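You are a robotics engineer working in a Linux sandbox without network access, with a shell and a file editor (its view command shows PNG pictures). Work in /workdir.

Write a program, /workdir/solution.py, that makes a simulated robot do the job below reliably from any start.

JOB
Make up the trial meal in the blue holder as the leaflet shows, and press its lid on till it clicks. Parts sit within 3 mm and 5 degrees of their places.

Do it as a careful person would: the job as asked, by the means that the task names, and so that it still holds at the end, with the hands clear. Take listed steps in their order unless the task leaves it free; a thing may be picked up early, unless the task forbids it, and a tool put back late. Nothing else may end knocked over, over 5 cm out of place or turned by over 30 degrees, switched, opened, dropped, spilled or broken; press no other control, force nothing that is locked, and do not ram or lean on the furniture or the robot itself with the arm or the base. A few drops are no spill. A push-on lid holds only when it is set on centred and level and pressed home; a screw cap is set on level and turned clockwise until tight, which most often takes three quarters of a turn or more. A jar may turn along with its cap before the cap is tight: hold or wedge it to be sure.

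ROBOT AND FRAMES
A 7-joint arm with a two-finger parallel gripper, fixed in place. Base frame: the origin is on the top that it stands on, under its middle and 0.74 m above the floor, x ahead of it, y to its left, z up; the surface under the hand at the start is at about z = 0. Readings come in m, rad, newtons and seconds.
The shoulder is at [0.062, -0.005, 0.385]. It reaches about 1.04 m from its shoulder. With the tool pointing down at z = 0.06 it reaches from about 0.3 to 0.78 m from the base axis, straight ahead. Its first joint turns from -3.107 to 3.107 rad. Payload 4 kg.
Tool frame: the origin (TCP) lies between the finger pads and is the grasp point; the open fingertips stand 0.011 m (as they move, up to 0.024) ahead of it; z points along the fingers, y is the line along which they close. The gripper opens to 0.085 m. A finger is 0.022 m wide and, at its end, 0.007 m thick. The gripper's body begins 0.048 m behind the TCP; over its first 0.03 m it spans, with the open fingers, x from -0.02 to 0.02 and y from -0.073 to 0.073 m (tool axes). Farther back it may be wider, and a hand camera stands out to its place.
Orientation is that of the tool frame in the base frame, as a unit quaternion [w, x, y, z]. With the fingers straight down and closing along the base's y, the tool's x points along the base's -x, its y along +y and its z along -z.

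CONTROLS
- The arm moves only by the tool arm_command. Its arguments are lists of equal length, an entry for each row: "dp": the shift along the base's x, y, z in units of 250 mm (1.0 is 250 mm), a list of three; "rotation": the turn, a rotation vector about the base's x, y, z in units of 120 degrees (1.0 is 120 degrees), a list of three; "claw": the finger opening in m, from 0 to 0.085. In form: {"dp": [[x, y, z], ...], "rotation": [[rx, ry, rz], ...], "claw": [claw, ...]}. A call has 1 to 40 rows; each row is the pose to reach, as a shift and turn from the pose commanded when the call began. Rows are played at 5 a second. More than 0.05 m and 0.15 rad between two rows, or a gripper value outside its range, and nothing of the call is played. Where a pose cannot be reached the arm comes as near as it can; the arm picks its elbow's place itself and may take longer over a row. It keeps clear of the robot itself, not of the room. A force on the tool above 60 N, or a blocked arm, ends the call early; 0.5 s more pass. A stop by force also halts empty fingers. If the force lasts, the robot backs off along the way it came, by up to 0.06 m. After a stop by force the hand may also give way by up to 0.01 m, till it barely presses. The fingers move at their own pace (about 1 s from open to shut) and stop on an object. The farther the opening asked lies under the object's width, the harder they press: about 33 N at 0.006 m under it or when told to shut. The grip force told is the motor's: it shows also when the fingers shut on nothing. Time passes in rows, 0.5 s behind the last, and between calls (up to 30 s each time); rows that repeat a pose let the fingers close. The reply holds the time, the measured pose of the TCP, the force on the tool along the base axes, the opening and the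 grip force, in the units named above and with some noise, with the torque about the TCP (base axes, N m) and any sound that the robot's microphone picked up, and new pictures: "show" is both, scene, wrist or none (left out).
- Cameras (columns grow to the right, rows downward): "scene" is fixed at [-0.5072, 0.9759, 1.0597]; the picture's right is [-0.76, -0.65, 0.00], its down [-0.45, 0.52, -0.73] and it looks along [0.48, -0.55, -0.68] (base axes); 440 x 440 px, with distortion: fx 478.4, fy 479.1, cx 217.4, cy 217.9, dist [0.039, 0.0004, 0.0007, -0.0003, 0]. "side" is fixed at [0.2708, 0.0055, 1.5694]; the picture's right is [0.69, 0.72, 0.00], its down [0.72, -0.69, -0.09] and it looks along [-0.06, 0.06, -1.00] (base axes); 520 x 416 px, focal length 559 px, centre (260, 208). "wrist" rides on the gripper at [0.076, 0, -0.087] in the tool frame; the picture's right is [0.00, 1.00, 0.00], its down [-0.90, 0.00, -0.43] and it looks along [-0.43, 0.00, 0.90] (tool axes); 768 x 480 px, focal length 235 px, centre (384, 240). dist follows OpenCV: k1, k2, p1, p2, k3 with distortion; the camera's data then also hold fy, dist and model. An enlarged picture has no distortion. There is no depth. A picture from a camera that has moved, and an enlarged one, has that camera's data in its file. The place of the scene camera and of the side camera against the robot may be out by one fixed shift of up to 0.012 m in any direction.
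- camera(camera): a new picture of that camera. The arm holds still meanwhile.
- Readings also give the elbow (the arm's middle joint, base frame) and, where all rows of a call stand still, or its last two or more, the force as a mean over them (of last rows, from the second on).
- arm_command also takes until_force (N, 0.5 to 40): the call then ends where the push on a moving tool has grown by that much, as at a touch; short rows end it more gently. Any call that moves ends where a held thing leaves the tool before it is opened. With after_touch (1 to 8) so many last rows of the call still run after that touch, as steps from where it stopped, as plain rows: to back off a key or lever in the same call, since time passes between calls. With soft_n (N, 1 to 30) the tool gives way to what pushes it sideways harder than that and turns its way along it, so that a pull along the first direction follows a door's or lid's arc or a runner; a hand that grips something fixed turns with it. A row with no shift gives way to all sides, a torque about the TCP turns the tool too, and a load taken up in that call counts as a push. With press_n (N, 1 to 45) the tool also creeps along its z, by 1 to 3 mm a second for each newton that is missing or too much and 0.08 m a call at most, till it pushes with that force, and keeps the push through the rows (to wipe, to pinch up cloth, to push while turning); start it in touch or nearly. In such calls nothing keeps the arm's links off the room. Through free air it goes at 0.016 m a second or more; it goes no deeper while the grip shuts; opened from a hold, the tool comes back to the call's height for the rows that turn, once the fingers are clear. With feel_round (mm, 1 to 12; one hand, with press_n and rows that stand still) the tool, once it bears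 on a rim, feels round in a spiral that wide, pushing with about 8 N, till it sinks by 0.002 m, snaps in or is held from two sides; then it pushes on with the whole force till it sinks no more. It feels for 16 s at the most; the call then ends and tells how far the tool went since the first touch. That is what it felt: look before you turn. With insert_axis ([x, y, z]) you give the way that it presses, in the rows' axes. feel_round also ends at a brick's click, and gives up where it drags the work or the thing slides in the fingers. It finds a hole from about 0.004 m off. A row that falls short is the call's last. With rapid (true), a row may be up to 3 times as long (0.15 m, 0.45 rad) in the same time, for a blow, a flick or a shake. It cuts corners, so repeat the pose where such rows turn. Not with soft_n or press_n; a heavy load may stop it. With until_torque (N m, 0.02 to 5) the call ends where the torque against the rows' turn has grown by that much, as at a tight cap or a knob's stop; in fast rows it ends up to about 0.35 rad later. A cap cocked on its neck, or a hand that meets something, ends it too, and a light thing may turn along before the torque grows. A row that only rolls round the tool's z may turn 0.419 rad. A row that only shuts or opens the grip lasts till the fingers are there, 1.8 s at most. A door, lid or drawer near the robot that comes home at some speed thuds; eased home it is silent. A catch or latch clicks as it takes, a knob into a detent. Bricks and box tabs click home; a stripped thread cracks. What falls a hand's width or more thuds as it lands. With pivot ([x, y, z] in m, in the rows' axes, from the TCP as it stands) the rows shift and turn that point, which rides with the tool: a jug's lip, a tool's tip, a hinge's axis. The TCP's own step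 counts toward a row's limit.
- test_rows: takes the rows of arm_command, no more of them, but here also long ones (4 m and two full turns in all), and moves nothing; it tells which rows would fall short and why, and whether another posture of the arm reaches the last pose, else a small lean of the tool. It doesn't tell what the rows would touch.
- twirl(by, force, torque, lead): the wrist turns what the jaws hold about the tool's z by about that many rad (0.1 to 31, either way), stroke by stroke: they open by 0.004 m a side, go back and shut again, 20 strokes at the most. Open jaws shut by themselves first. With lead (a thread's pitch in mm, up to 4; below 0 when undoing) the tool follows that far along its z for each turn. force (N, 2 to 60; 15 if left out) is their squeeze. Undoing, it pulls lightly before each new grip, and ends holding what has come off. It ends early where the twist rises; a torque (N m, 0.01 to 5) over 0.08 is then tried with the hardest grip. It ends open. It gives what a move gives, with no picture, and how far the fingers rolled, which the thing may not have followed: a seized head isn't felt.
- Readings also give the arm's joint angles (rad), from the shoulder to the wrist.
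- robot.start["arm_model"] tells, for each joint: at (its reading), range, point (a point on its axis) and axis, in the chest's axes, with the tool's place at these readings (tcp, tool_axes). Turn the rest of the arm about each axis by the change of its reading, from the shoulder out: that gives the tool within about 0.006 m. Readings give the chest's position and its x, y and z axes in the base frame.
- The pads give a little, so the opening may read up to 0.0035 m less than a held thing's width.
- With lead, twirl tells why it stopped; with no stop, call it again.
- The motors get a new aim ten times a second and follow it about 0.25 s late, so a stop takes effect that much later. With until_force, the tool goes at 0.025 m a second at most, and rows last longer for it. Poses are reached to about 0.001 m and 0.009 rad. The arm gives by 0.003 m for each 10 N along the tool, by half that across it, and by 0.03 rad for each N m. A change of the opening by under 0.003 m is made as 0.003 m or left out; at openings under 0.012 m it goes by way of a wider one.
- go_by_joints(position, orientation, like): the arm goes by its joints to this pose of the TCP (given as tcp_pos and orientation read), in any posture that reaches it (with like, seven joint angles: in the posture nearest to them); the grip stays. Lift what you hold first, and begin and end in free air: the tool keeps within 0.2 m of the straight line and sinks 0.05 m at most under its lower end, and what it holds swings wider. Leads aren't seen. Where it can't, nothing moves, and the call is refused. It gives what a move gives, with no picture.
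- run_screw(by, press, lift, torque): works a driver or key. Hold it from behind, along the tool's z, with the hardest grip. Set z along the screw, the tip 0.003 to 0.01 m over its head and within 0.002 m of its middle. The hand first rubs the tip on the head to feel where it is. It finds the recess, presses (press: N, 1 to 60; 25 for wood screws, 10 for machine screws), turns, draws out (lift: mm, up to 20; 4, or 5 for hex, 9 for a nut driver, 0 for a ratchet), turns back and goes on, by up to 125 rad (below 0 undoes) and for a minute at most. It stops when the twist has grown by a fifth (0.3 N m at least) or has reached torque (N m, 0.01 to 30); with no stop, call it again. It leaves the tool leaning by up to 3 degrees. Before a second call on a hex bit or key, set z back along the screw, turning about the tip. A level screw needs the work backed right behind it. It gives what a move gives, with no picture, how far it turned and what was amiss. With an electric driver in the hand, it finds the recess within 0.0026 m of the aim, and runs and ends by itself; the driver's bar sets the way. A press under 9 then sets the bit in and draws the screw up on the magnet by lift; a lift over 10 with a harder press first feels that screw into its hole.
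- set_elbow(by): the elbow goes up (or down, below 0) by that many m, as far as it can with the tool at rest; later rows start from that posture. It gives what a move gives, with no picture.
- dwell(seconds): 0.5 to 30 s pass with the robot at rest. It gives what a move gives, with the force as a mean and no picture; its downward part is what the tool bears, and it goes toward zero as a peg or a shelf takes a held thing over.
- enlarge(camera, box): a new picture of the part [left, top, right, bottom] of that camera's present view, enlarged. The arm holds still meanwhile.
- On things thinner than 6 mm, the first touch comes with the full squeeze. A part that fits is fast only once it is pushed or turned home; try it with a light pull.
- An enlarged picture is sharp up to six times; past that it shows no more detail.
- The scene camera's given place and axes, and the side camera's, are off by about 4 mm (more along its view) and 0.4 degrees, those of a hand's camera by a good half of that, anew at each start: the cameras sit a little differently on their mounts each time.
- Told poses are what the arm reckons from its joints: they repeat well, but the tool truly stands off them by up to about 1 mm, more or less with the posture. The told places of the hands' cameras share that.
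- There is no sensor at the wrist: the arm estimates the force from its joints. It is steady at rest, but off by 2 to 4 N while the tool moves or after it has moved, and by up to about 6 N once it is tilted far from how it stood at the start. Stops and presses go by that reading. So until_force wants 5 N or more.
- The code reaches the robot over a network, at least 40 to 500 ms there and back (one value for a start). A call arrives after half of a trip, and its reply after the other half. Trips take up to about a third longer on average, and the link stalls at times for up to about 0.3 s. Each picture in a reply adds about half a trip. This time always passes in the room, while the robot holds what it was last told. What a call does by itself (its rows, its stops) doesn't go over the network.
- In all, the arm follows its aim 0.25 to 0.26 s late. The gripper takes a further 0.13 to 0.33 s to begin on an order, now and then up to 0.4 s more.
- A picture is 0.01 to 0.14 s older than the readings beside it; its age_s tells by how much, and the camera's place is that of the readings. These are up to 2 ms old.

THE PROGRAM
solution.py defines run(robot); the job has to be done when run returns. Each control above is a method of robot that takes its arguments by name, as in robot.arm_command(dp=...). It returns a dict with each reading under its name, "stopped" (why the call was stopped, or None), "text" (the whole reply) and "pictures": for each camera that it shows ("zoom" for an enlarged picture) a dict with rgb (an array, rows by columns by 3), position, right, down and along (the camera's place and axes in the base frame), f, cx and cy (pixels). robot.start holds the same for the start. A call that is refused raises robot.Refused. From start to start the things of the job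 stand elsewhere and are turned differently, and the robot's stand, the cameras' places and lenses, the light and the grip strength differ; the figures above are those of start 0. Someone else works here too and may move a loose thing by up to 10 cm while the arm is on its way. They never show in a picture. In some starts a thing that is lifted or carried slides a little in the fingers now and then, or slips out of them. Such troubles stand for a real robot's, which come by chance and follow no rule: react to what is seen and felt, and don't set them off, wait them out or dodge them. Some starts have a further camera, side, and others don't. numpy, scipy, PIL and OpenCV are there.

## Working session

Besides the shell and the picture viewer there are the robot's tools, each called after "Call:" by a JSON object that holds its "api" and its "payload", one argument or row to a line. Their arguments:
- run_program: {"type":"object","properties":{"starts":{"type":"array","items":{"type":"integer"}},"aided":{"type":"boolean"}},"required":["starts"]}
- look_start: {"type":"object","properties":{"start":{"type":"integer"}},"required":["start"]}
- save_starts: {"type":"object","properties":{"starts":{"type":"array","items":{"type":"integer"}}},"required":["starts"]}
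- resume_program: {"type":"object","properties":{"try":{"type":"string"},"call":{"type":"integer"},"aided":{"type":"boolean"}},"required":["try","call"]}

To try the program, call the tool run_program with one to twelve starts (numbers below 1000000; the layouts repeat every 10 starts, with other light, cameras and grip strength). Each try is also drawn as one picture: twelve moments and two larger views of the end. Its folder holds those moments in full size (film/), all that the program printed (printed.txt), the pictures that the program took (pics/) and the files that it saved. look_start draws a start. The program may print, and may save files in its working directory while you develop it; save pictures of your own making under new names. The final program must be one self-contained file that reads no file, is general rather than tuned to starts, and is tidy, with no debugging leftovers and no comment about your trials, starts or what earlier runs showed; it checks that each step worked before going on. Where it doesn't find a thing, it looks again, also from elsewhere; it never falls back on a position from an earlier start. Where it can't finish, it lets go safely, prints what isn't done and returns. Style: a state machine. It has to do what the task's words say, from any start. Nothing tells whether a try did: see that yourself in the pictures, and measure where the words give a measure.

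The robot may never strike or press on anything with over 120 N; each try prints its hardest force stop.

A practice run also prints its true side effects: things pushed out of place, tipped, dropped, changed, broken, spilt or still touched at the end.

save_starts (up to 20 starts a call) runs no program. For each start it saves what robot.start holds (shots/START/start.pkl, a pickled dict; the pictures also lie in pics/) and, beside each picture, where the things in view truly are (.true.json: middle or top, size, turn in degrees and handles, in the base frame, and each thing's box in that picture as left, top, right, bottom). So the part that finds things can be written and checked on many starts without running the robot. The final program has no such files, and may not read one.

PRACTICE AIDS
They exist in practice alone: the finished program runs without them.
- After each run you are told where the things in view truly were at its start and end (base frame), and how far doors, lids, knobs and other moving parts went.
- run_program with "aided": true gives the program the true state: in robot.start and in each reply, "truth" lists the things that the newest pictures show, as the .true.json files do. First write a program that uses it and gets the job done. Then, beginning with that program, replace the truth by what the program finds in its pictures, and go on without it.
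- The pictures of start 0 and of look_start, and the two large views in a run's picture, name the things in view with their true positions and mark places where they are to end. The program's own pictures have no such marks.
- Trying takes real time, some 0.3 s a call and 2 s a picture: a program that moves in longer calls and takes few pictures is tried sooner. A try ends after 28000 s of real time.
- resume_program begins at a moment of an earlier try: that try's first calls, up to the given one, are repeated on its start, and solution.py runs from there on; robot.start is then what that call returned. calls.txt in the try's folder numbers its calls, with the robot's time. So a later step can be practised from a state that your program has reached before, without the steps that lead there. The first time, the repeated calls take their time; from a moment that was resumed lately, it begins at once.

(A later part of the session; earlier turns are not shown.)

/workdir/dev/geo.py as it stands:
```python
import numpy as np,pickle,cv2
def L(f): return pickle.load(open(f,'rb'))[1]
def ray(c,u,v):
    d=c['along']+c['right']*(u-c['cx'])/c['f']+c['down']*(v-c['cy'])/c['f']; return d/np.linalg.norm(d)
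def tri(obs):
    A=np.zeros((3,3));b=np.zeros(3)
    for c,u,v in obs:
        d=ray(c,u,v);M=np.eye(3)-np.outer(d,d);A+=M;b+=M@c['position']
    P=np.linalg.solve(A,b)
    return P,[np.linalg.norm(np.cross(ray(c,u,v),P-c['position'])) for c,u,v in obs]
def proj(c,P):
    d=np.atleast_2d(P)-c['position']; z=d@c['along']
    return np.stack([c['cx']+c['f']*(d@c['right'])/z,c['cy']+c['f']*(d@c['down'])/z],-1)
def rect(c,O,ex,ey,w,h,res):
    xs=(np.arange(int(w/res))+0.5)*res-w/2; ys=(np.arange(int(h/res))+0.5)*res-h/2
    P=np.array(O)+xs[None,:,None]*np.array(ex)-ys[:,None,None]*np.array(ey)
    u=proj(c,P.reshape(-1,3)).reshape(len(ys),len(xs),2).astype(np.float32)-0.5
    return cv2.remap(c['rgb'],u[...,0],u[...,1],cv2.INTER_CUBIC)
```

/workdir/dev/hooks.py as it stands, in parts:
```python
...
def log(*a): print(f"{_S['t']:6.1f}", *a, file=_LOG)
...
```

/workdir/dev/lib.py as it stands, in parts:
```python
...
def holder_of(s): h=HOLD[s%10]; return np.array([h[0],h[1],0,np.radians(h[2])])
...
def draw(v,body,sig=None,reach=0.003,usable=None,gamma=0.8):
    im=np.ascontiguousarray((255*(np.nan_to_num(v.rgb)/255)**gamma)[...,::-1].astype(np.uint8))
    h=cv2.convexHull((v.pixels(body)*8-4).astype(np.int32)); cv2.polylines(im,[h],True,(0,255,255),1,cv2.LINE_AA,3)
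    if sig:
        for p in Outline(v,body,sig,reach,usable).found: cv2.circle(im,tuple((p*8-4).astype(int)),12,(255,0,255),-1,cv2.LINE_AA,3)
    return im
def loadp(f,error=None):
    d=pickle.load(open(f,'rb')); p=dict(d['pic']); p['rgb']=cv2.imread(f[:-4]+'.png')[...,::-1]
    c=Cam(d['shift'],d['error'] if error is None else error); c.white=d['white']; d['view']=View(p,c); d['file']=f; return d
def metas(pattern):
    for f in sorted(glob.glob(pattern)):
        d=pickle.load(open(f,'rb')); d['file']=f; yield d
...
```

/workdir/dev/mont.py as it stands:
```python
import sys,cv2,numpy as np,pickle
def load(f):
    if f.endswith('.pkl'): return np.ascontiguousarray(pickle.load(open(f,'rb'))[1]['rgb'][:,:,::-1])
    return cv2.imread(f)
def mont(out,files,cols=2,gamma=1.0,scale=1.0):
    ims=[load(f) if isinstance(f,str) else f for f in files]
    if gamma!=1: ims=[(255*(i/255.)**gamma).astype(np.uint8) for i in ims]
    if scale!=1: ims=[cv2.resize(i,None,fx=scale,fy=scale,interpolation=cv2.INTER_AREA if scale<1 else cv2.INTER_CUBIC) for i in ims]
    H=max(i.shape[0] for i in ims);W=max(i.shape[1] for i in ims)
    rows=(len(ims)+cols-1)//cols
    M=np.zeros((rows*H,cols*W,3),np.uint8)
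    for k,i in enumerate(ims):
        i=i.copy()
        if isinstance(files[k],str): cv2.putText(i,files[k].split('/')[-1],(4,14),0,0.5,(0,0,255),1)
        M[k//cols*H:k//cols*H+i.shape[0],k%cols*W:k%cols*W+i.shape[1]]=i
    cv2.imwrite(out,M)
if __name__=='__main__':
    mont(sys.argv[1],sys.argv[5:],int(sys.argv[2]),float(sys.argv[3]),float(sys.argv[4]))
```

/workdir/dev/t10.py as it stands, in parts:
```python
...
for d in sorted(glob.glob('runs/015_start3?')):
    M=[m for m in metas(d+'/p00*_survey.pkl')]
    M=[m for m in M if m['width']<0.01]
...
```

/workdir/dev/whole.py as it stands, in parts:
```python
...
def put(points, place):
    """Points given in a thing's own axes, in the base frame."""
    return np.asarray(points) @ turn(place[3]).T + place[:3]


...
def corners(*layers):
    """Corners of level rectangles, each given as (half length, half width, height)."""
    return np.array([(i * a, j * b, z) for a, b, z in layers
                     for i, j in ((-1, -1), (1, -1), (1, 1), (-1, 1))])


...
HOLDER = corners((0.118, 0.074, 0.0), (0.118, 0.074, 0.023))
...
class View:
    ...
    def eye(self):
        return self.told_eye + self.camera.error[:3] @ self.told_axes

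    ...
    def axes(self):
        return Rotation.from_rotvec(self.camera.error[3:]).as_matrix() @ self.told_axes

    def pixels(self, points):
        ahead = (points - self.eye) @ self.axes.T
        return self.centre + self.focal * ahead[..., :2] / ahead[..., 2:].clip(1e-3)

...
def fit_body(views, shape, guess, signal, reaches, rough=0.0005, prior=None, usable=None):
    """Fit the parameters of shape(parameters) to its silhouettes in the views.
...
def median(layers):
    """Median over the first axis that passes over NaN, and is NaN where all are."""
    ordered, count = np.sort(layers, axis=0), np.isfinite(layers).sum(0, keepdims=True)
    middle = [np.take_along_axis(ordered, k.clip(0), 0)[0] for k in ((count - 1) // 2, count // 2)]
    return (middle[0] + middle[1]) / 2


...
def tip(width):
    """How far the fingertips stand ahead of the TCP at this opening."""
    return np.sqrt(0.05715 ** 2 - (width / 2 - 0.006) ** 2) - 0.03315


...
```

View /workdir/v/a.png

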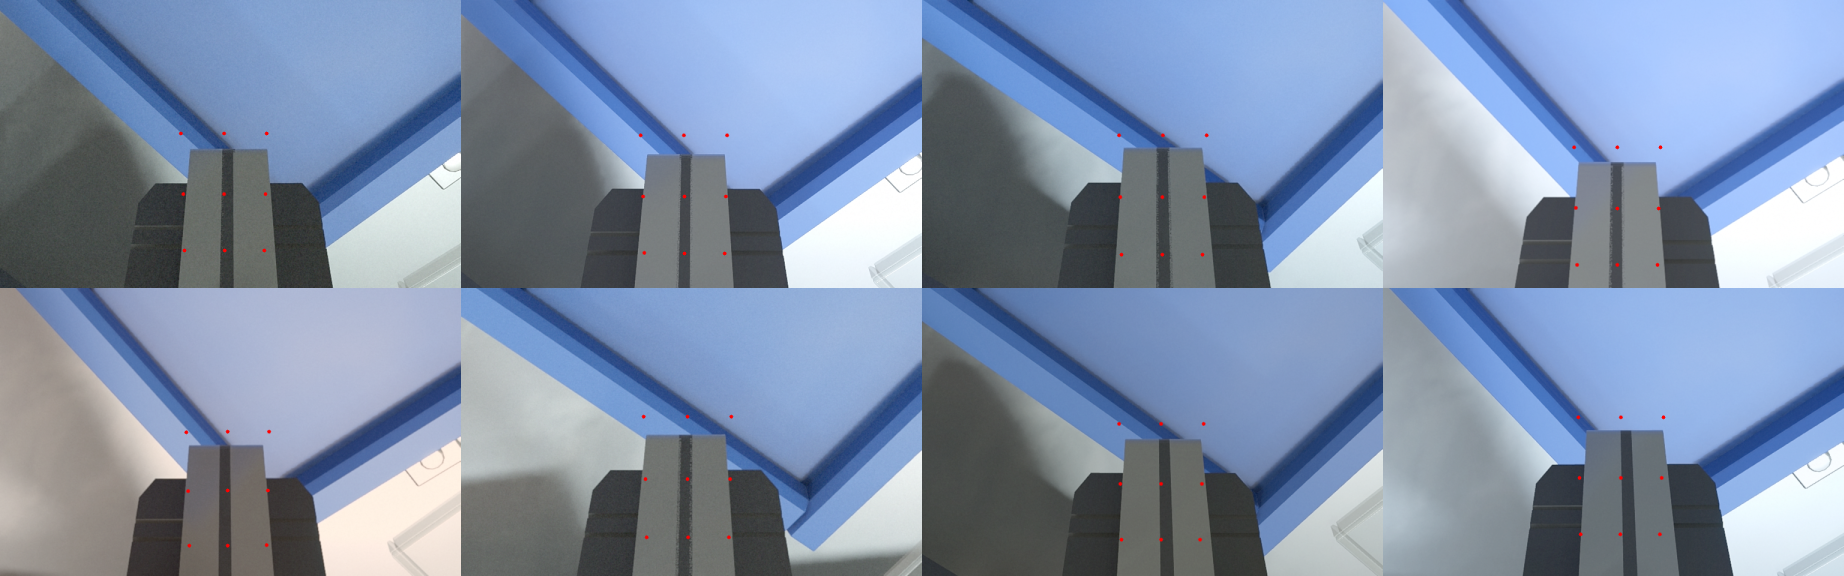

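```bash
cd /workdir; grep -n "left the tool" runs/01[345]*/log.txt | cut -c1-330; echo; for s in 34 35 38; do grep -B7 -A1 "TROUBLE.*out of reach" runs/015_start$s/log.txt | cut -c1-220 | head -24; done; grep -B12 -A2 "TROUBLE" runs/015_start37/log.txt | cut -c1-220 | head -40
```

```text
runs/015_start32/log.txt:408: 425.9   #270 arm 3  [0.1884, -0.1672, 0.0435] w 0.0476 0.9 F [1.1, -0.2, 2.0] q [-0.85, 0.87, 0.05, 2.36, -0.08, 0.19, 0.18] stopped in row 3: the held thing left the tool; the commanded pose is now the measured one  
runs/015_start32/log.txt:491: 505.1   #321 arm 3  [0.3899, -0.2557, 0.0436] w 0.0537 0.1 F [1.3, -0.7, 0.1] q [-0.68, 0.9, -0.02, 1.88, 0.03, 0.43, -0.14] stopped in row 3: the held thing left the tool; the commanded pose is now the measured one  
runs/015_start34/log.txt:365: 418.5   #255 arm 3  [0.1961, -0.2161, 0.0436] w 0.0452 5.5 F [-0.3, 1.4, 0.3] q [-0.84, 0.86, 0.25, 2.35, -1.13, 0.21, 1.1] stopped in row 3: the held thing left the tool; the commanded pose is now the measured one  
runs/015_start34/log.txt:391: 445.7   #272 arm 3  [0.5201, -0.2276, 0.0428] w 0.0444 1.0 F [0.5, 1.3, 1.9] q [-0.09, 1.14, 0.7, 1.46, -0.79, 0.99, 0.51] stopped in row 3: the held thing left the tool; the commanded pose is now the measured one  
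runs/015_start35/log.txt:257: 292.2   #161 arm 19  [0.4139, 0.031, 0.0906] w 0.0252 0.1 F [-0.9, 1.0, 1.4] q [0.43, 0.73, 0.2, 2.42, -0.42, -0.24, -0.4] stopped in row 19: the held thing left the tool; the commanded pose is now the measured one  
runs/015_start35/log.txt:258: 292.2 TROUBLE place_food stopped in row 19: the held thing left the tool; the commanded pose is now the measured one
runs/015_start39/log.txt:335: 376.5   #227 arm 3  [0.0705, -0.1698, 0.042] w 0.0455 5.7 F [-0.3, -1.1, 1.2] q [1.01, -1.13, 2.44, 2.35, 1.18, 0.71, -1.19] stopped in row 3: the held thing left the tool; the commanded pose is now the measured one  

 495.1   #305 arm 12  [0.3635, -0.2126, 0.5365] w 0.0852 0.0 F [0.9, -0.4, -1.1] q [1.6, -0.45, 1.64, 1.27, 0.44, 1.87, -0.45]   
 495.1   #306 PIC p0306_survey
 498.3   #307 arm 12  [0.4173, 0.095, 0.5364] w 0.0852 0.1 F [-0.2, 1.7, 0.4] q [2.46, -0.44, 1.63, 1.27, 0.44, 1.86, -0.45]   
 498.3   #308 PIC p0308_survey
 501.9   #309 arm 10  [0.2977, 0.2825, 0.5363] w 0.0848 0.1 F [-0.9, 2.0, 0.4] q [3.06, -0.44, 1.64, 1.28, 0.43, 1.85, -0.44]   
 501.9   #310 PIC p0310_survey
 503.7   #311 arm 9  [0.2964, 0.2833, 0.5364] w 0.0852 0.1 F [-0.6, 1.0, 0.2] q [3.06, -0.45, 1.61, 1.28, 0.44, 1.86, -0.46]   REACH
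 503.7 TROUBLE survey out of reach
 503.7  holder [0.2391 0.149  0.     4.715 ] err [-0.001   0.0011  0.0017  0.0024  0.0045  0.0017] leaflet [0.4724 0.1609 0.     4.8004] tray [0.2383 0.1478 0.008  4.7144] lid [ 0.2902 -0.0762  0.      6.1811] mats [(arr
--
 503.7     rice portion [0.1492 0.0962 0.    ] 0.054 err [-116.8  -20.8] z 0.012 tilt 0 yaw -47.0
 503.7     rice portion [-0.0826 -0.1394  0.    ] 0.037 err [-348.6 -256.4] z 0.012 tilt 0 yaw -47.0
 503.7     rice portion [0.4259 0.543  0.    ] 0.04 err [159.9 426. ] z 0.012 tilt 0 yaw -47.0
 503.7     rice portion [ 0.2185 -0.409   0.    ] 0.035 err [-297.5 -184. ] z 0.0 tilt 0 yaw -50.0
 503.7  cpu 0.9
 503.7 STATE recover ('rice portion', array([0.1518, 0.0762, 0.    ]))
 504.9   #312 arm 6  [0.2973, 0.2803, 0.5509] w 0.0852 0.0 F [-0.3, 1.0, -1.8] q [3.05, -0.36, 1.73, 1.24, 0.36, 1.85, -0.35]   REACH
 504.9 TROUBLE recover out of reach
 504.9  cpu 0.0
 504.9 STATE recover ('rice portion', array([0.1518, 0.0762, 0.    ]))
 506.1   #313 arm 6  [0.2992, 0.2802, 0.567] w 0.0852 0.0 F [-0.2, 1.0, -1.4] q [3.06, -0.4, 1.67, 1.18, 0.4, 1.91, -0.39]   REACH
 506.1 TROUBLE recover out of reach
 506.1  cpu 0.0
 323.9   #179 arm 12  [0.3634, -0.2119, 0.5374] w 0.0848 0.1 F [-1.4, -1.2, -1.3] q [1.6, -0.42, 1.68, 1.26, 0.41, 1.85, -0.42]   
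 323.9   #180 PIC p0180_survey
 327.3   #181 arm 12  [0.4172, 0.0957, 0.5371] w 0.0848 0.0 F [-0.5, -0.9, 0.5] q [2.46, -0.44, 1.64, 1.27, 0.44, 1.86, -0.44]   
 327.3   #182 PIC p0182_survey
 330.4   #183 arm 10  [0.2986, 0.2823, 0.5376] w 0.0848 0.1 F [-1.4, 0.1, -0.7] q [3.06, -0.39, 1.73, 1.27, 0.37, 1.83, -0.36]   
 330.4   #184 PIC p0184_survey
 331.6   #185 arm 9  [0.2987, 0.2822, 0.5375] w 0.0848 0.0 F [-1.4, 0.2, -0.8] q [3.06, -0.39, 1.73, 1.27, 0.37, 1.83, -0.36]   REACH
 331.6 TROUBLE survey out of reach
 331.6  holder [0.3828 0.0427 0.     3.931 ] err [-0.0001 -0.0005 -0.0001 -0.0006  0.0041  0.002 ] leaflet [ 0.4968 -0.174   0.      3.735 ] tray [0.3833 0.0429 0.008  3.9289] lid [0.3793 0.0445 0.     3.931 ] mats [(arr
--
 331.6     pea portion [ 0.3157 -0.3977  0.    ] 0.095 err [0.7 1.3] z 0.0 tilt 0 yaw 86.0
 331.6     gravy pellet [ 0.1143 -0.441   0.    ] 0.087 err [ 0.3 -2. ] z 0.0 tilt 0 yaw 74.0
 331.6     rice portion [ 0.2451 -0.444   0.    ] 0.059 err [1.1 4. ] z 0.0 tilt 0 yaw 53.0
 331.6     rice portion [ 0.4271 -0.4238  0.    ] 0.049 err [183.1  24.2] z 0.0 tilt 0 yaw 53.0
 331.6  cpu 0.9
 331.6 STATE recover ('meatball', array([0.7394, 0.4382, 0.008 ]))
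 332.7   #186 arm 6  [0.2992, 0.281, 0.5475] w 0.0848 0.0 F [1.1, -1.2, 0.0] q [3.06, -0.4, 1.68, 1.24, 0.4, 1.86, -0.39]   REACH
 332.7 TROUBLE recover out of reach
 332.7  cpu 0.0
 366.8   #206 arm 12  [0.4175, 0.0955, 0.5364] w 0.0851 0.0 F [0.5, -0.3, -0.3] q [2.47, -0.43, 1.67, 1.27, 0.42, 1.86, -0.43]   
 366.8   #207 PIC p0207_survey
 370.1   #208 arm 10  [0.2982, 0.2812, 0.5363] w 0.0851 0.1 F [0.6, -0.3, -0.3] q [3.06, -0.46, 1.6, 1.28, 0.46, 1.87, -0.47]   
 371.2   #209 arm 1  [0.2982, 0.2812, 0.5363] w 0.0851 0.0 F [0.6, -0.3, -0.4] q [3.06, -0.46, 1.6, 1.28, 0.46, 1.87, -0.47]   
 372.9   #210 arm 4  [0.2977, 0.2827, 0.5379] w 0.0851 0.0 F [0.9, 0.4, -1.4] q [3.06, -0.39, 1.71, 1.27, 0.38, 1.83, -0.38]   
 372.9   #211 PIC p0211_survey
 374.3   #212 arm 9  [0.2977, 0.2827, 0.5379] w 0.0851 0.0 F [0.9, 0.3, -1.3] q [3.06, -0.39, 1.71, 1.27, 0.38, 1.83, -0.38]   REACH
 374.3 TROUBLE survey out of reach
 374.3  holder [0.2409 0.1504 0.     4.7092] err [-0.0011  0.0005 -0.0025  0.0036  0.002   0.0003] leaflet [0.4647 0.1963 0.     4.6077] tray [0.2415 0.1489 0.008  4.7092] lid [ 0.2916 -0.0651  0.      6.2102] mats [(arr
--
 374.3     rice portion [ 0.1143 -0.3417  0.    ] 0.1 err [0.3 3.3] z 0.0 tilt 0 yaw -52.0
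 374.3     rice portion [0.1532 0.0932 0.    ] 0.042 err [ 39.2 438.2] z 0.0 tilt 0 yaw -52.0
 374.3     rice portion [0.2214 0.293  0.    ] 0.038 err [-236.6  595. ] z 0.0 tilt 0 yaw -170.0
 374.3     rice portion [-0.0775 -0.1436  0.    ] 0.034 err [-191.5  201.4] z 0.0 tilt 0 yaw -52.0
 374.3  cpu 0.9
 374.3 STATE recover 
 375.6   #213 arm 6  [0.2997, 0.2826, 0.5534] w 0.0851 0.0 F [0.2, 0.3, -1.1] q [3.07, -0.43, 1.64, 1.22, 0.42, 1.89, -0.42]   REACH
 375.6 TROUBLE recover out of reach
 375.6  cpu 0.0
 375.6 STATE recover 
 376.7   #214 arm 6  [0.3017, 0.2818, 0.5599] w 0.0851 0.0 F [0.4, 1.1, -1.6] q [3.06, -0.45, 1.59, 1.2, 0.46, 1.91, -0.45]   REACH
 376.7 TROUBLE recover out of reach
 376.7  cpu 0.0
 129.3  inside [('meat', [-0.2, 1.9], 0.71)]
 129.3  cpu 0.2
 129.3 STATE fetch_food ('meatball', array([0.5919, 0.1968, 0.    ]))
 133.3   #71 arm 14  [0.5195, 0.1774, 0.1124] w 0.0456 0.1 F [-0.4, -1.3, 0.2] q [0.55, 0.82, 0.3, 1.7, -0.36, 0.67, 0.2]   
 133.3   #72 PIC p0072_fetch_food
 135.4   #73 arm 6  [0.5914, 0.198, 0.0905] w 0.0456 0.1 F [2.2, -1.8, -0.6] q [0.53, 0.98, 0.33, 1.4, -0.38, 0.82, 0.18]   
 135.4   #74 PIC p0074_fetch_food
 137.2   #75 arm 4  [0.5914, 0.1984, 0.0746] w 0.0456 0.1 F [1.6, -1.2, -0.8] q [0.52, 1.01, 0.32, 1.41, -0.39, 0.79, 0.19]   
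 138.0   #76 arm 1  [0.5915, 0.1985, 0.0749] w 0.0456 0.1 F [1.6, -1.2, -0.9] q [0.52, 1.01, 0.32, 1.41, -0.39, 0.79, 0.19]   
 139.4   #77 arm 4  [0.5913, 0.1988, 0.0749] w 0.0456 0.0 F [1.8, -1.9, -0.2] q [0.53, 1.01, 0.32, 1.4, -0.38, 0.79, 0.19]   
 141.4   #78 arm 7 {'until_force': 6} [0.5911, 0.1983, 0.0425] w 0.0456 0.0 F [0.7, -2.2, -0.1] q [0.52, 1.07, 0.3, 1.4, -0.39, 0.74, 0.2]   
 143.2   #79 arm 3  [0.5911, 0.1983, 0.0427] w 0.0255 0.1 F [0.6, -2.3, 0.0] q [0.52, 1.07, 0.3, 1.4, -0.39, 0.74, 0.2]   
 143.2 TROUBLE fetch_food the fingers did not shut on a meatball
 143.2  piece [0.5911 0.1984 0.01  ] [0. 0.] err [-21.9 -74.6] z 0.01 tilt 0 yaw -86.0
 143.2  cpu 0.6
--
 183.4     meatball [0.6146 0.2729 0.    ] 0.092 err [ 1.6 -0.1] z 0.01 tilt 0 yaw -86.0
 183.4     pea portion [-0.0813 -0.41    0.    ] 0.084 err [ 3.7 -3. ] z 0.0 tilt 0 yaw -160.0
 183.4  cpu 6.2
 183.4 STATE inspect ('meatball', array([0.5911, 0.1984, 0.01  ]))
 193.6   #105 arm 20  [0.2467, 0.0091, 0.2807] w 0.0851 0.0 F [1.5, -1.6, -0.7] q [0.25, -0.11, 0.19, 2.42, 0.03, 0.83, -0.6]   
 193.6   #106 PIC p0106_inspect
 193.6  tray [ 0.3124 -0.0284  0.008   3.9263] err [ 1.4 -0.4] z 0.008 tilt 0 yaw -135.0
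 193.6  inside [('meat', [-0.2, 1.9], 0.62)]
 193.6  cpu 0.3
 193.6 STATE fetch_food ('meatball', array([ 0.7271, -0.0466,  0.    ]))
 197.9   #107 arm 15  [0.6441, -0.0871, 0.2846] w 0.0464 0.0 F [0.8, -1.2, -0.8] q [-0.06, 0.83, 0.06, 0.99, 0.08, 1.41, 0.88]   
 197.9   #108 PIC p0108_fetch_food
 197.9 TROUBLE fetch_food no free way for the hand
 197.9  piece [ 0.7276 -0.0456  0.005 ] [0. 0.] err [-0.4  0.4] z 0.0 tilt 0 yaw -5.0
 197.9  cpu 1.3
--
 238.3     pea portion [-0.0813 -0.41    0.    ] 0.085 err [ 3.7 -3. ] z 0.0 tilt 0 yaw -160.0
 238.3     rice portion [ 0.4808 -0.4152  0.    ] 0.031 err [227.8  81.8] z 0.0 tilt 0 yaw -90.0
 238.3  cpu 6.7
 238.3 STATE inspect ('meatball', array([ 0.7276, -0.0456,  0.005 ]))
 248.6   #134 arm 19  [0.2474, 0.0101, 0.2811] w 0.0851 0.1 F [1.0, -1.3, 0.0] q [0.24, -0.11, 0.17, 2.42, 0.03, 0.83, -0.61]   
 248.6   #135 PIC p0135_inspect
 248.6  tray [ 0.3124 -0.0286  0.008   3.9258] err [ 1.4 -0.6] z 0.008 tilt 0 yaw -135.0
 248.6  inside [('meat', [-0.2, 1.8], 0.72)]
```

```bash
cd /workdir; python3 dev/mont.py v/a.png 4 0.7 0.6 $(ls runs/015_start3[23]/*seat_tray.png runs/015_start3[69]/*seat_tray.png runs/01[45]*/*press_lid.png)
```

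```text
(no output)
```

View /workdir/v/a.png

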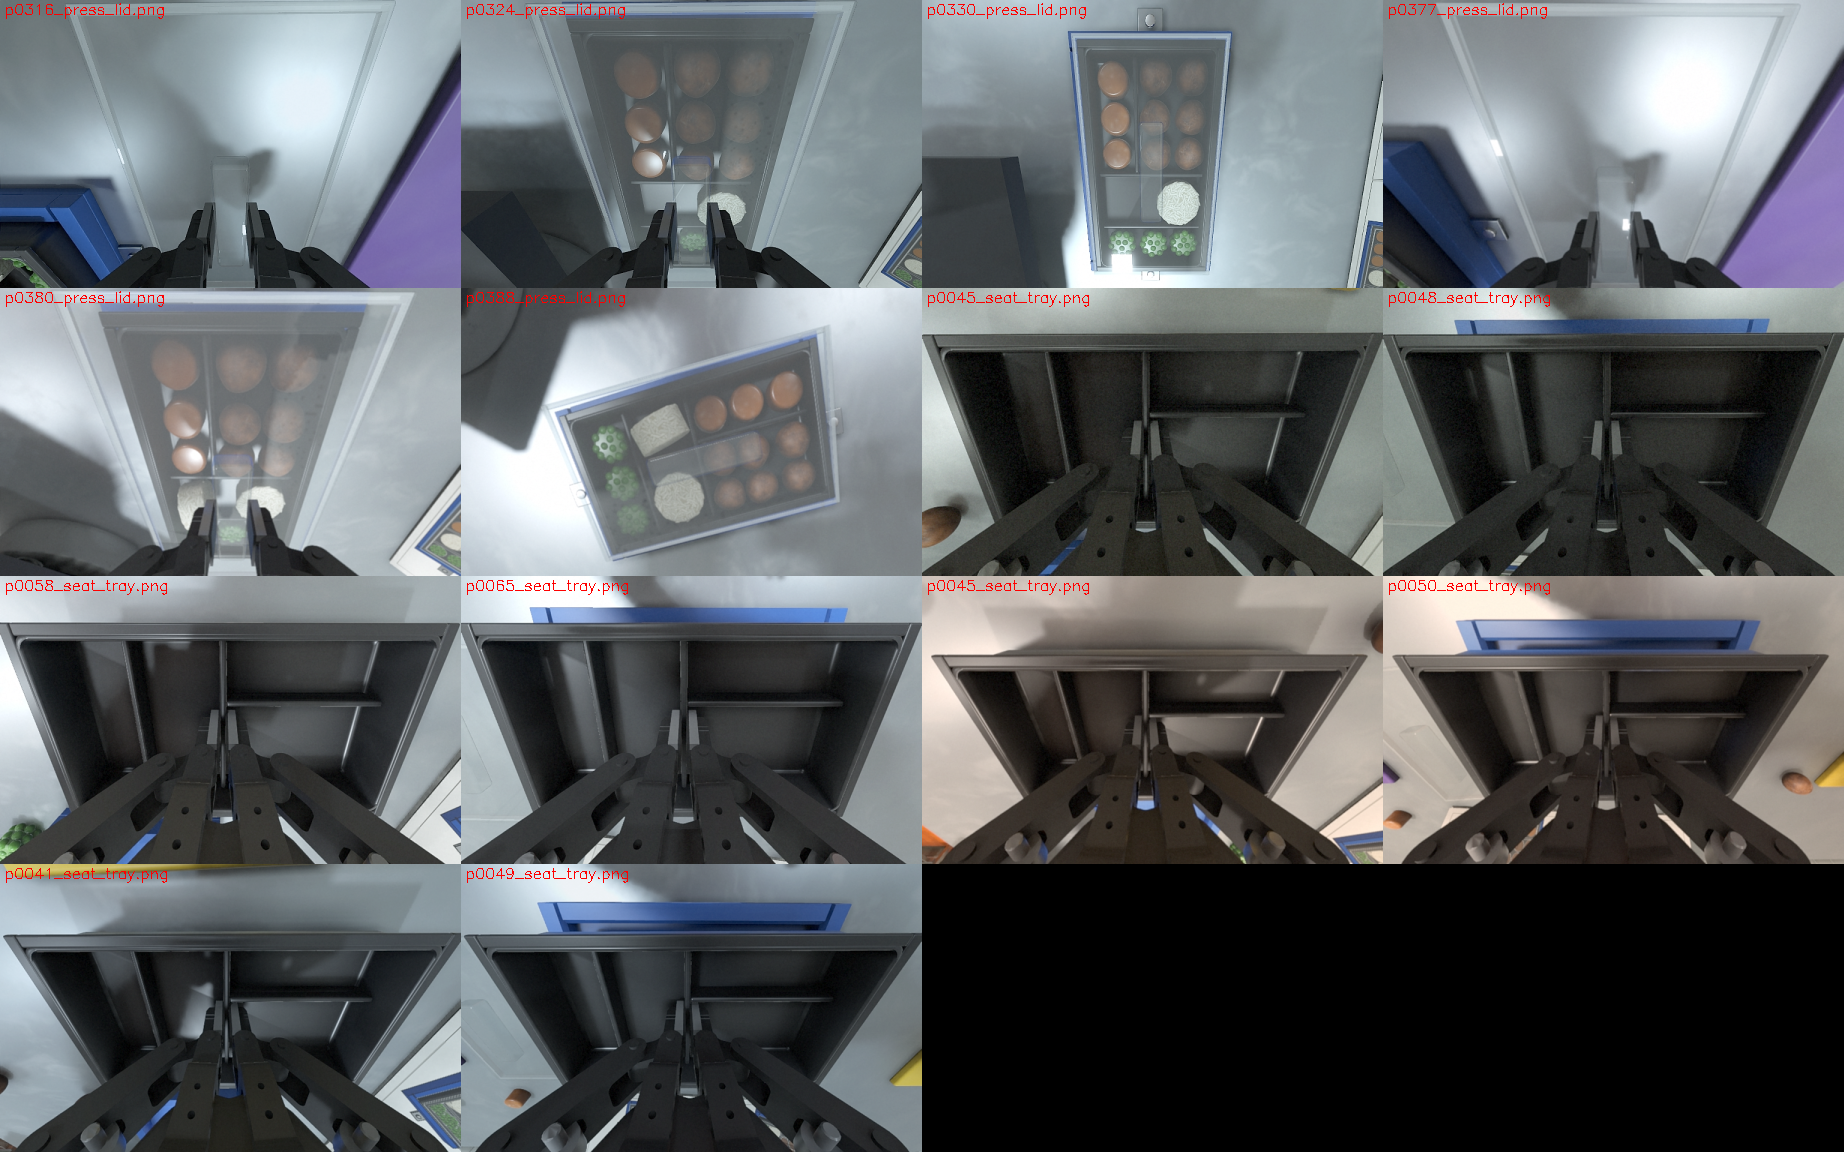

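```bash
cd /workdir; python3 - <<'EOF'
import re
for s in ('39','34'):
  out=[]
  for l in open(f'runs/015_start{s}/log.txt'):
    if 'STATE' in l: out.append('\n'+l.split()[2][:7])
    m=re.search(r'#(\d+) (arm|go_) (\d+).* q (\[.*?\])',l)
    if m and (int(m[3])>7 or m[2]=='go_'):
        q=eval(m[4]); out.append(f"{'G' if m[2]=='go_' else ''}({q[0]:.1f},{q[1]:.1f},{q[2]:.1f},r{q[6]:.1f})")
  t=' '.join(out).replace('\nplace_f','| P').replace('\ninspect','| I'); print(t[:2600]); print()
EOF
grep -h "go_" runs/015*/log.txt -B1 | cut -c1-170 | head -12
```

```text
survey (-0.4,0.4,0.4,r-2.4) (0.3,0.1,-0.3,r-1.0) (0.5,0.0,-0.6,r-0.0) (0.1,0.0,-0.3,r-0.0) (-0.1,0.0,0.0,r0.0) (-0.5,0.0,0.3,r0.0) (-0.8,-0.0,0.6,r0.0) (-1.2,0.1,1.0,r0.1) (-0.9,0.2,0.7,r0.1) (-0.4,0.2,0.3,r0.1) (0.2,0.2,-0.1,r-0.0) (0.6,0.2,-0.4,r-0.1) (0.9,0.2,-0.6,r-0.1) (-0.1,0.4,-0.2,r1.3) (0.5,0.4,0.5,r-0.9) (0.3,0.4,0.2,r0.1) 
fetch_t (0.3,0.6,0.0,r0.3) (0.3,1.1,0.0,r0.4) 
seat_tr (0.2,0.7,0.0,r1.4) (0.3,0.8,0.2,r1.4) | I (-0.6,0.5,-0.7,r1.9) 
fetch_f (0.2,0.6,-0.2,r0.8) (0.6,0.7,0.1,r0.1) | P (0.2,0.8,0.1,r0.2) | I (0.9,0.2,0.6,r-0.7) 
fetch_f (0.8,0.6,0.0,r-0.1) | P (0.2,0.7,0.1,r0.0) | I (0.8,0.2,0.5,r-0.8) 
fetch_f (0.5,0.9,0.1,r-0.1) | P (0.1,0.7,0.1,r0.1) | I (0.8,0.2,0.6,r-0.7) 
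fetch_f (0.7,0.9,0.1,r-0.1) | P (0.2,0.7,-0.0,r0.5) | I (0.8,0.2,0.5,r-0.7) 
fetch_f (0.4,1.0,0.2,r0.0) | P (0.3,0.7,0.1,r0.2) | I (0.9,0.2,0.6,r-0.7) 
fetch_f (0.5,1.3,0.2,r-0.1) | P (-0.7,1.0,-0.7,r1.7) | I 
fetch_f (-0.9,0.6,0.0,r0.4) | P (0.4,0.7,0.1,r0.1) | I (0.8,0.2,0.6,r-0.7) 
fetch_f (-0.8,0.3,1.1,r0.4) (-1.3,0.7,0.6,r0.9) | P (0.5,0.8,0.4,r-0.0) | I (1.1,0.3,0.9,r-0.5) (0.9,0.1,0.8,r0.2) G(0.2,0.1,0.0,r0.0) 
fetch_f (-1.5,0.6,0.2,r0.6) | P (0.4,0.7,0.2,r-0.3) | I 
fetch_f (-0.1,-0.4,1.1,r-0.7) (1.0,-1.0,2.3,r-1.1) | P (2.3,-1.2,2.1,r-1.2) | I (2.4,-0.5,1.8,r-1.8) (2.1,-0.8,1.4,r-1.0) G(0.1,0.1,0.0,r0.0) 
fetch_f (-1.0,0.7,0.3,r0.3) | P (0.2,0.7,0.1,r-0.0) (0.1,0.8,-0.1,r-0.0) | I 
fetch_f (-0.5,0.5,0.8,r0.2) | P (-0.0,0.7,0.2,r0.7) | I (1.2,0.3,1.1,r-0.4) (1.0,0.2,1.0,r0.2) G(0.2,0.1,0.0,r0.0) 
fetch_f (0.6,0.2,0.1,r-1.3) 
recover 
survey (0.8,0.0,-0.2,r0.0) (0.5,0.0,0.1,r0.0) (0.2,0.0,0.4,r0.0) (-0.1,-0.0,0.7,r0.0) (-0.5,-0.0,0.9,r0.0) (-1.0,0.1,1.4,r0.2) (-0.7,0.3,1.1,r0.3) (-0.1,0.2,0.7,r0.1) (0.5,0.2,0.3,r0.1) (0.9,0.2,0.0,r0.0) (1.0,0.1,-0.5,r-0.1) | I (0.4,0.2,0.1,r-1.0) 
recover 
survey (0.7,0.0,-0.3,r-0.0) (0.4,0.0,-0.0,r0.0) (0.1,0.0,0.3,r0.0) (-0.2,0.0,0.6,r0.0) (-0.6,-0.0,0.8,r0.0) (-1.0,0.1,1.3,r0.2) (-0.7,0.2,1.1,r0.2) (-0.1,0.2,0.7,r0.1) (0.4,0.2,0.2,r0.0) (0.9,0.2,-0.0,r-0.0) (1.0,0.2,-0.5,r-0.1) | I (0.4,0.2,0.1,r-1.0) 
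recover 
survey (0.8,0.0,-0.3,r-0.0) (0.4,0.0,-0.0,r0.0) (0.1,0.0,0.3,r0.0) (-0.2,0.0,0.6,r0.0) (-0.5,-0.0,0.9,r0.0) (-1.0,0.1,1.3,r0.2) (-0.7,0.3,1.1,r0.2) (-0.1,0.2,0.7,r0.1) (0.5,0.2,0.3,r0.1) (0.9,0.2,0.1,r0.0) (1.0,0.1,-0.4,r-0.1) | I (0.5,0.2,0.1,r-1.0)


survey (-0.1,0.5,-0.8,r2.5) (0.5,0.0,-0.6,r-0.0) (0.1,0.0,-0.3,r0.0) (-0.2,0.0,0.0,r0.0) (-0.5,0.0,0.3,r0.0) (-0.8,-0.0,0.7,r0.0) (-1.2,0.1,1.0,r0.1) (-0.9,0.2,0.8,r0.2) (-0.3,0.2,0.4,r0.1) (0.2,0.2,-0.0,r-0.0) (0.6,0.2,-0.3,r-0.1) (0.9,0.2,-0.6,r-0.1) (0.4,0.3,-0.3,r1.3) (1.0,0.2,0.4,r-1.0) (0.7,0.2,0.1,r0.0) 
fetch_t (0.6,0.5,-0.2,r0.7) (1.0,0.8,0.3,r-1.1) (0.8,0.9,0.1,r-0.9) 
seat_tr (0.5,0.8,0.0,r0.0) (0.5,0.9,-0.1,r0.0) | I (1.0,0.1,0.3,r-0.6) 
fetch_f (1.4,0.6,-0.0,r-0.2) | P (0.8,0.7,-0.0,r-0.1) | I (0.8,-0.1,0.0,r-0.2) 
fetch_f (1.3,0.4,-0.2,r-0.1) | P (0.7,0.7,-0.1,r-0.1) | I (0.6,-0.1,-0.1,r-0.2) 
fetch_f (1.4,0.8,-0.3,r-0.3) | P (0.6,0.7,-0.1,r-0.6) | I (0.6,0.1,-0.1,r-0.6) 
fetch_f (1.5,0.7,-0.3,r-0.6) | P (0.8,0.7,-0.2,r-0.1) | I (-0.3,0.8,-1.1,r1.7) (0.0,0.2,-0.7,r-0.2) G(0.6,0.1,-0.1,r-0.0) 
fetch_f (0.7,1.2,-0.4,r1.1) (0.9,1.2,-0.1,r0.0) | P (1.1,0.7,0.2,r-1.4) | I (1.5,0.3,0.7,r-2.2) 
fetch_f (1.3,1.3,0.4,r-2.4) | P (0.7,0.7,-0.0,r-0.1) | I (0.7,-0.1,-0.1,r-0.2) 
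fetch_f (-0.8,0.5,0.3,r1.0) (-0.6,0.8,0.5,r0.4) | P (1.1,0.7,0.1,r0.4) | I (1.3,-0.1,0.5,r-0.4) 
fetch_f (-0.7,0.7,0.6,r1.2) | P (1.0,0.7,0.2,r0.4) | I (0.9,0.1,0.1,r-0.6) 
fetch_f (-0.8,0.7,0.3,r0.4) (-0.9,0.9,0.5,r-0.2) | P (0.8,0.7,0.1,r0.1) | I (1.1,0.1,0.4,r-0.6) 
fetch_f (-0.2,0.3,1.0,r0.4) (-0.7,0.7,0.5,r0.9) | P (0.7,0.7,0.2,r0.6) | I (1.5,-0.2,0.7,r-0.4) 
fetch_f (0.0,0.8,0.7,r0.7) | P (0.8,0.7,0.3,r0.8) | I (1.5,-0.2,0.7,r-0.4) 
fetch_f 
recover 
survey (1.6,-0.0,0.6,r0.0) (1.3,-0.0,0.8,r-0.0) (1.1,-0.0,1.2,r-0.0) (0.8,-0.1,1.4,r-0.2) (0.3,-0.3,1.4,r-0.3) (-0.2,-0.3,1.5,r-0.4) (0.7,-0.4,1.7,r-0.4) (1.6,-0.5,1.6,r-0.5) (2.5,-0.4,1.6,r-0.5) (3.1,-0.4,1.6,r-0.4) (3.1,-0.5,1.6,r-0.5) 
recover 
recover

 125.5   #71 arm 22  [0.2609, 0.2236, 0.2997] w 0.02 0.1 F [0.5, 0.0, -3.1] q [0.33, 0.16, -0.58, 2.09, 0.12, 0.92, -0.14]   
 127.7   #72 go_ 0  [0.2605, 0.2226, 0.2999] w 0.02 0.0 F [0.3, 1.4, -1.9] q [0.76, 0.13, -0.09, 2.11, 0.02, 0.91, -0.02]   
--
 310.8   #190 arm 22  [0.261, 0.2232, 0.2996] w 0.0349 0.0 F [0.1, 1.3, -2.5] q [0.3, 0.17, -0.6, 2.09, 0.11, 0.91, -0.12]   
 313.1   #191 go_ 0  [0.2608, 0.2233, 0.2997] w 0.0349 0.0 F [-0.7, 3.2, -1.2] q [0.77, 0.13, -0.08, 2.1, 0.02, 0.92, -0.01]   
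--
 226.1   #135 arm 23  [0.2907, 0.1921, 0.2997] w 0.0348 0.0 F [0.0, 0.2, -0.9] q [0.04, 0.19, -0.74, 2.09, 0.16, 0.92, -0.18]   
 228.8   #136 go_ 0  [0.2906, 0.1919, 0.2998] w 0.0348 0.0 F [-0.5, 1.3, -1.3] q [0.62, 0.13, -0.08, 2.1, 0.02, 0.91, -0.01]   
--
 284.7   #166 arm 9  [0.357, 0.0392, 0.2997] w 0.0351 0.0 F [-1.7, 0.3, -1.3] q [0.87, 0.14, 0.84, 2.13, -0.14, 0.92, 0.18]   
 287.8   #167 go_ 0  [0.3574, 0.0395, 0.3] w 0.0351 0.0 F [-1.6, 0.2, -0.8] q [0.14, 0.12, 0.01, 2.11, 0.0, 0.91, -0.0]   
--
```

```bash
cd /workdir; cat > dev/t11.py <<'EOF'
from lib import *
from scipy.optimize import least_squares
def find_fingertips(view, guess):
    """Pixel at which the slit between the shut fingers meets their front edge."""
    mm = 0.001*view.focal/0.13
    picture = cv2.GaussianBlur(np.log(view.rgb+20),(0,0),1.5)
    x,y = view.pixels(guess).astype(int); r=int(5*mm)
    slit = np.median(picture[y+r:y+3*r,x-r:x+r].sum(2),0)
    col = x-r+ndimage.gaussian_filter1d(slit,0.6*mm,order=2,mode='nearest').argmax()
    edge = np.median(np.abs(np.diff(picture[y-r:y+r,col-r:col+r],axis=0)).sum(2),1)
    return col+0.5, y-r+edge.argmax()+1.0
B={32:[0.7,-0.3,0.8,4.4,3,-3.8],33:[0.2,0,2.6,1.3,-3,-2],34:[-1.4,-0.2,3,3,0.9,-2.4],35:[-1,-1.6,2.8,2.2,0.7,-1],36:[-0.3,-1.3,-4.1,0.5,-7.5,-1.1],37:[1.9,1.7,4.3,2,1.7,-0.7],38:[-2.3,-0.5,-0.2,3.3,-2,2.6],39:[-0.9,1.4,0.7,1.8,6.4,-4.3]}
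ims=[]
for s in B:
    d=f'runs/015_start{s}'; M=[m for m in metas(d+'/p00*_survey.pkl')]; k=[i for i,m in enumerate(M) if m['width']<0.01][0]
    p=loadp(M[k]['file'],np.zeros(6)); v=p['view']
    px=np.array(find_fingertips(v,v.tcp+v.tool_axes@[0.0095,0,tip(0)]))
    out=[]
    for e in (np.array(B[s])*1e-3, pickle.load(open(sorted(glob.glob(d+'/p*.pkl'))[-1],'rb'))['error']):
        v.camera.error=e
        ray=np.r_[(px-v.centre)/v.focal,1]@v.axes@v.tool_axes; eye=(v.eye-v.tcp)@v.tool_axes
        out.append((eye+ray*(tip(0)-eye[2])/ray[2])[:2]*1000)
    # holder dims with the bundle camera
    v.camera.error=np.array(B[s])*1e-3; views=[]
    for m in M[k-3:k]:
        w=loadp(m['file'])['view']; w.camera=v.camera; views.append(w)
    h=holder_of(s)
    vals,fit=fit_body(views,lambda t:put(corners((t[3],t[4],0),(t[3],t[4],t[5])),[t[0],t[1],0,t[2]*10]),np.r_[h[:2],h[3]/10,.118,.074,.023],'blue',(0.005,0.002))
    print(s,px,out,(vals[3:]*1000).round(1),fit.round(2),(vals[:2]-h[:2])*1000)
    im=v.rgb[...,::-1].astype(np.uint8).copy(); cv2.circle(im,tuple(px.astype(int)),3,(0,0,255),-1); ims.append(im[180:380,250:520])
ims.append(cv2.resize(draw(views[0],put(HOLDER,h),'blue',0.003),(270,200)))
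mont('v/a.png',ims,5)
cv2.imwrite('v/b.png',cv2.resize(draw(views[0],put(HOLDER,np.r_[vals[:2],0,vals[2]*10]),'blue',0.003),None,fx=1.6,fy=1.6))
EOF
python3 dev/t11.py
```

```text
32 [378.5 248. ] [array([ 9.853, -0.224]), array([8.286, 0.479])] [118.2  74.2  20.3] 0.98 [ 0.102 -0.449]
33 [373.5 257. ] [array([ 9.228, -0.384]), array([7.712, 0.155])] [117.9  74.   20.2] 0.82 [0.633 0.106]
34 [401.5 246. ] [array([10.384,  0.011]), array([8.845, 0.037])] [118.8  74.1  20.8] 0.86 [-0.542 -1.244]
35 [389.5 270. ] [array([ 9.63 , -0.612]), array([ 8.437, -0.106])] [116.3  73.   24. ] 0.99 [0.999 0.164]
36 [374.5 262. ] [array([ 9.55 , -0.213]), array([ 8.578, -0.477])] [117.   73.3  24.2] 1.0 [0.349 0.041]
37 [373.5 245. ] [array([8.573, 0.754]), array([ 7.893, -0.382])] [117.9  73.8  21.6] 0.91 [ 0.525 -0.83 ]
38 [406.5 252. ] [array([9.721, 0.038]), array([8.272, 0.713])] [118.   74.1  20.4] 1.0 [0.857 0.42 ]
39 [408.5 237. ] [array([9.403, 0.454]), array([8.728, 1.114])] [117.3  73.8  21.4] 0.64 [0.345 0.187]
```

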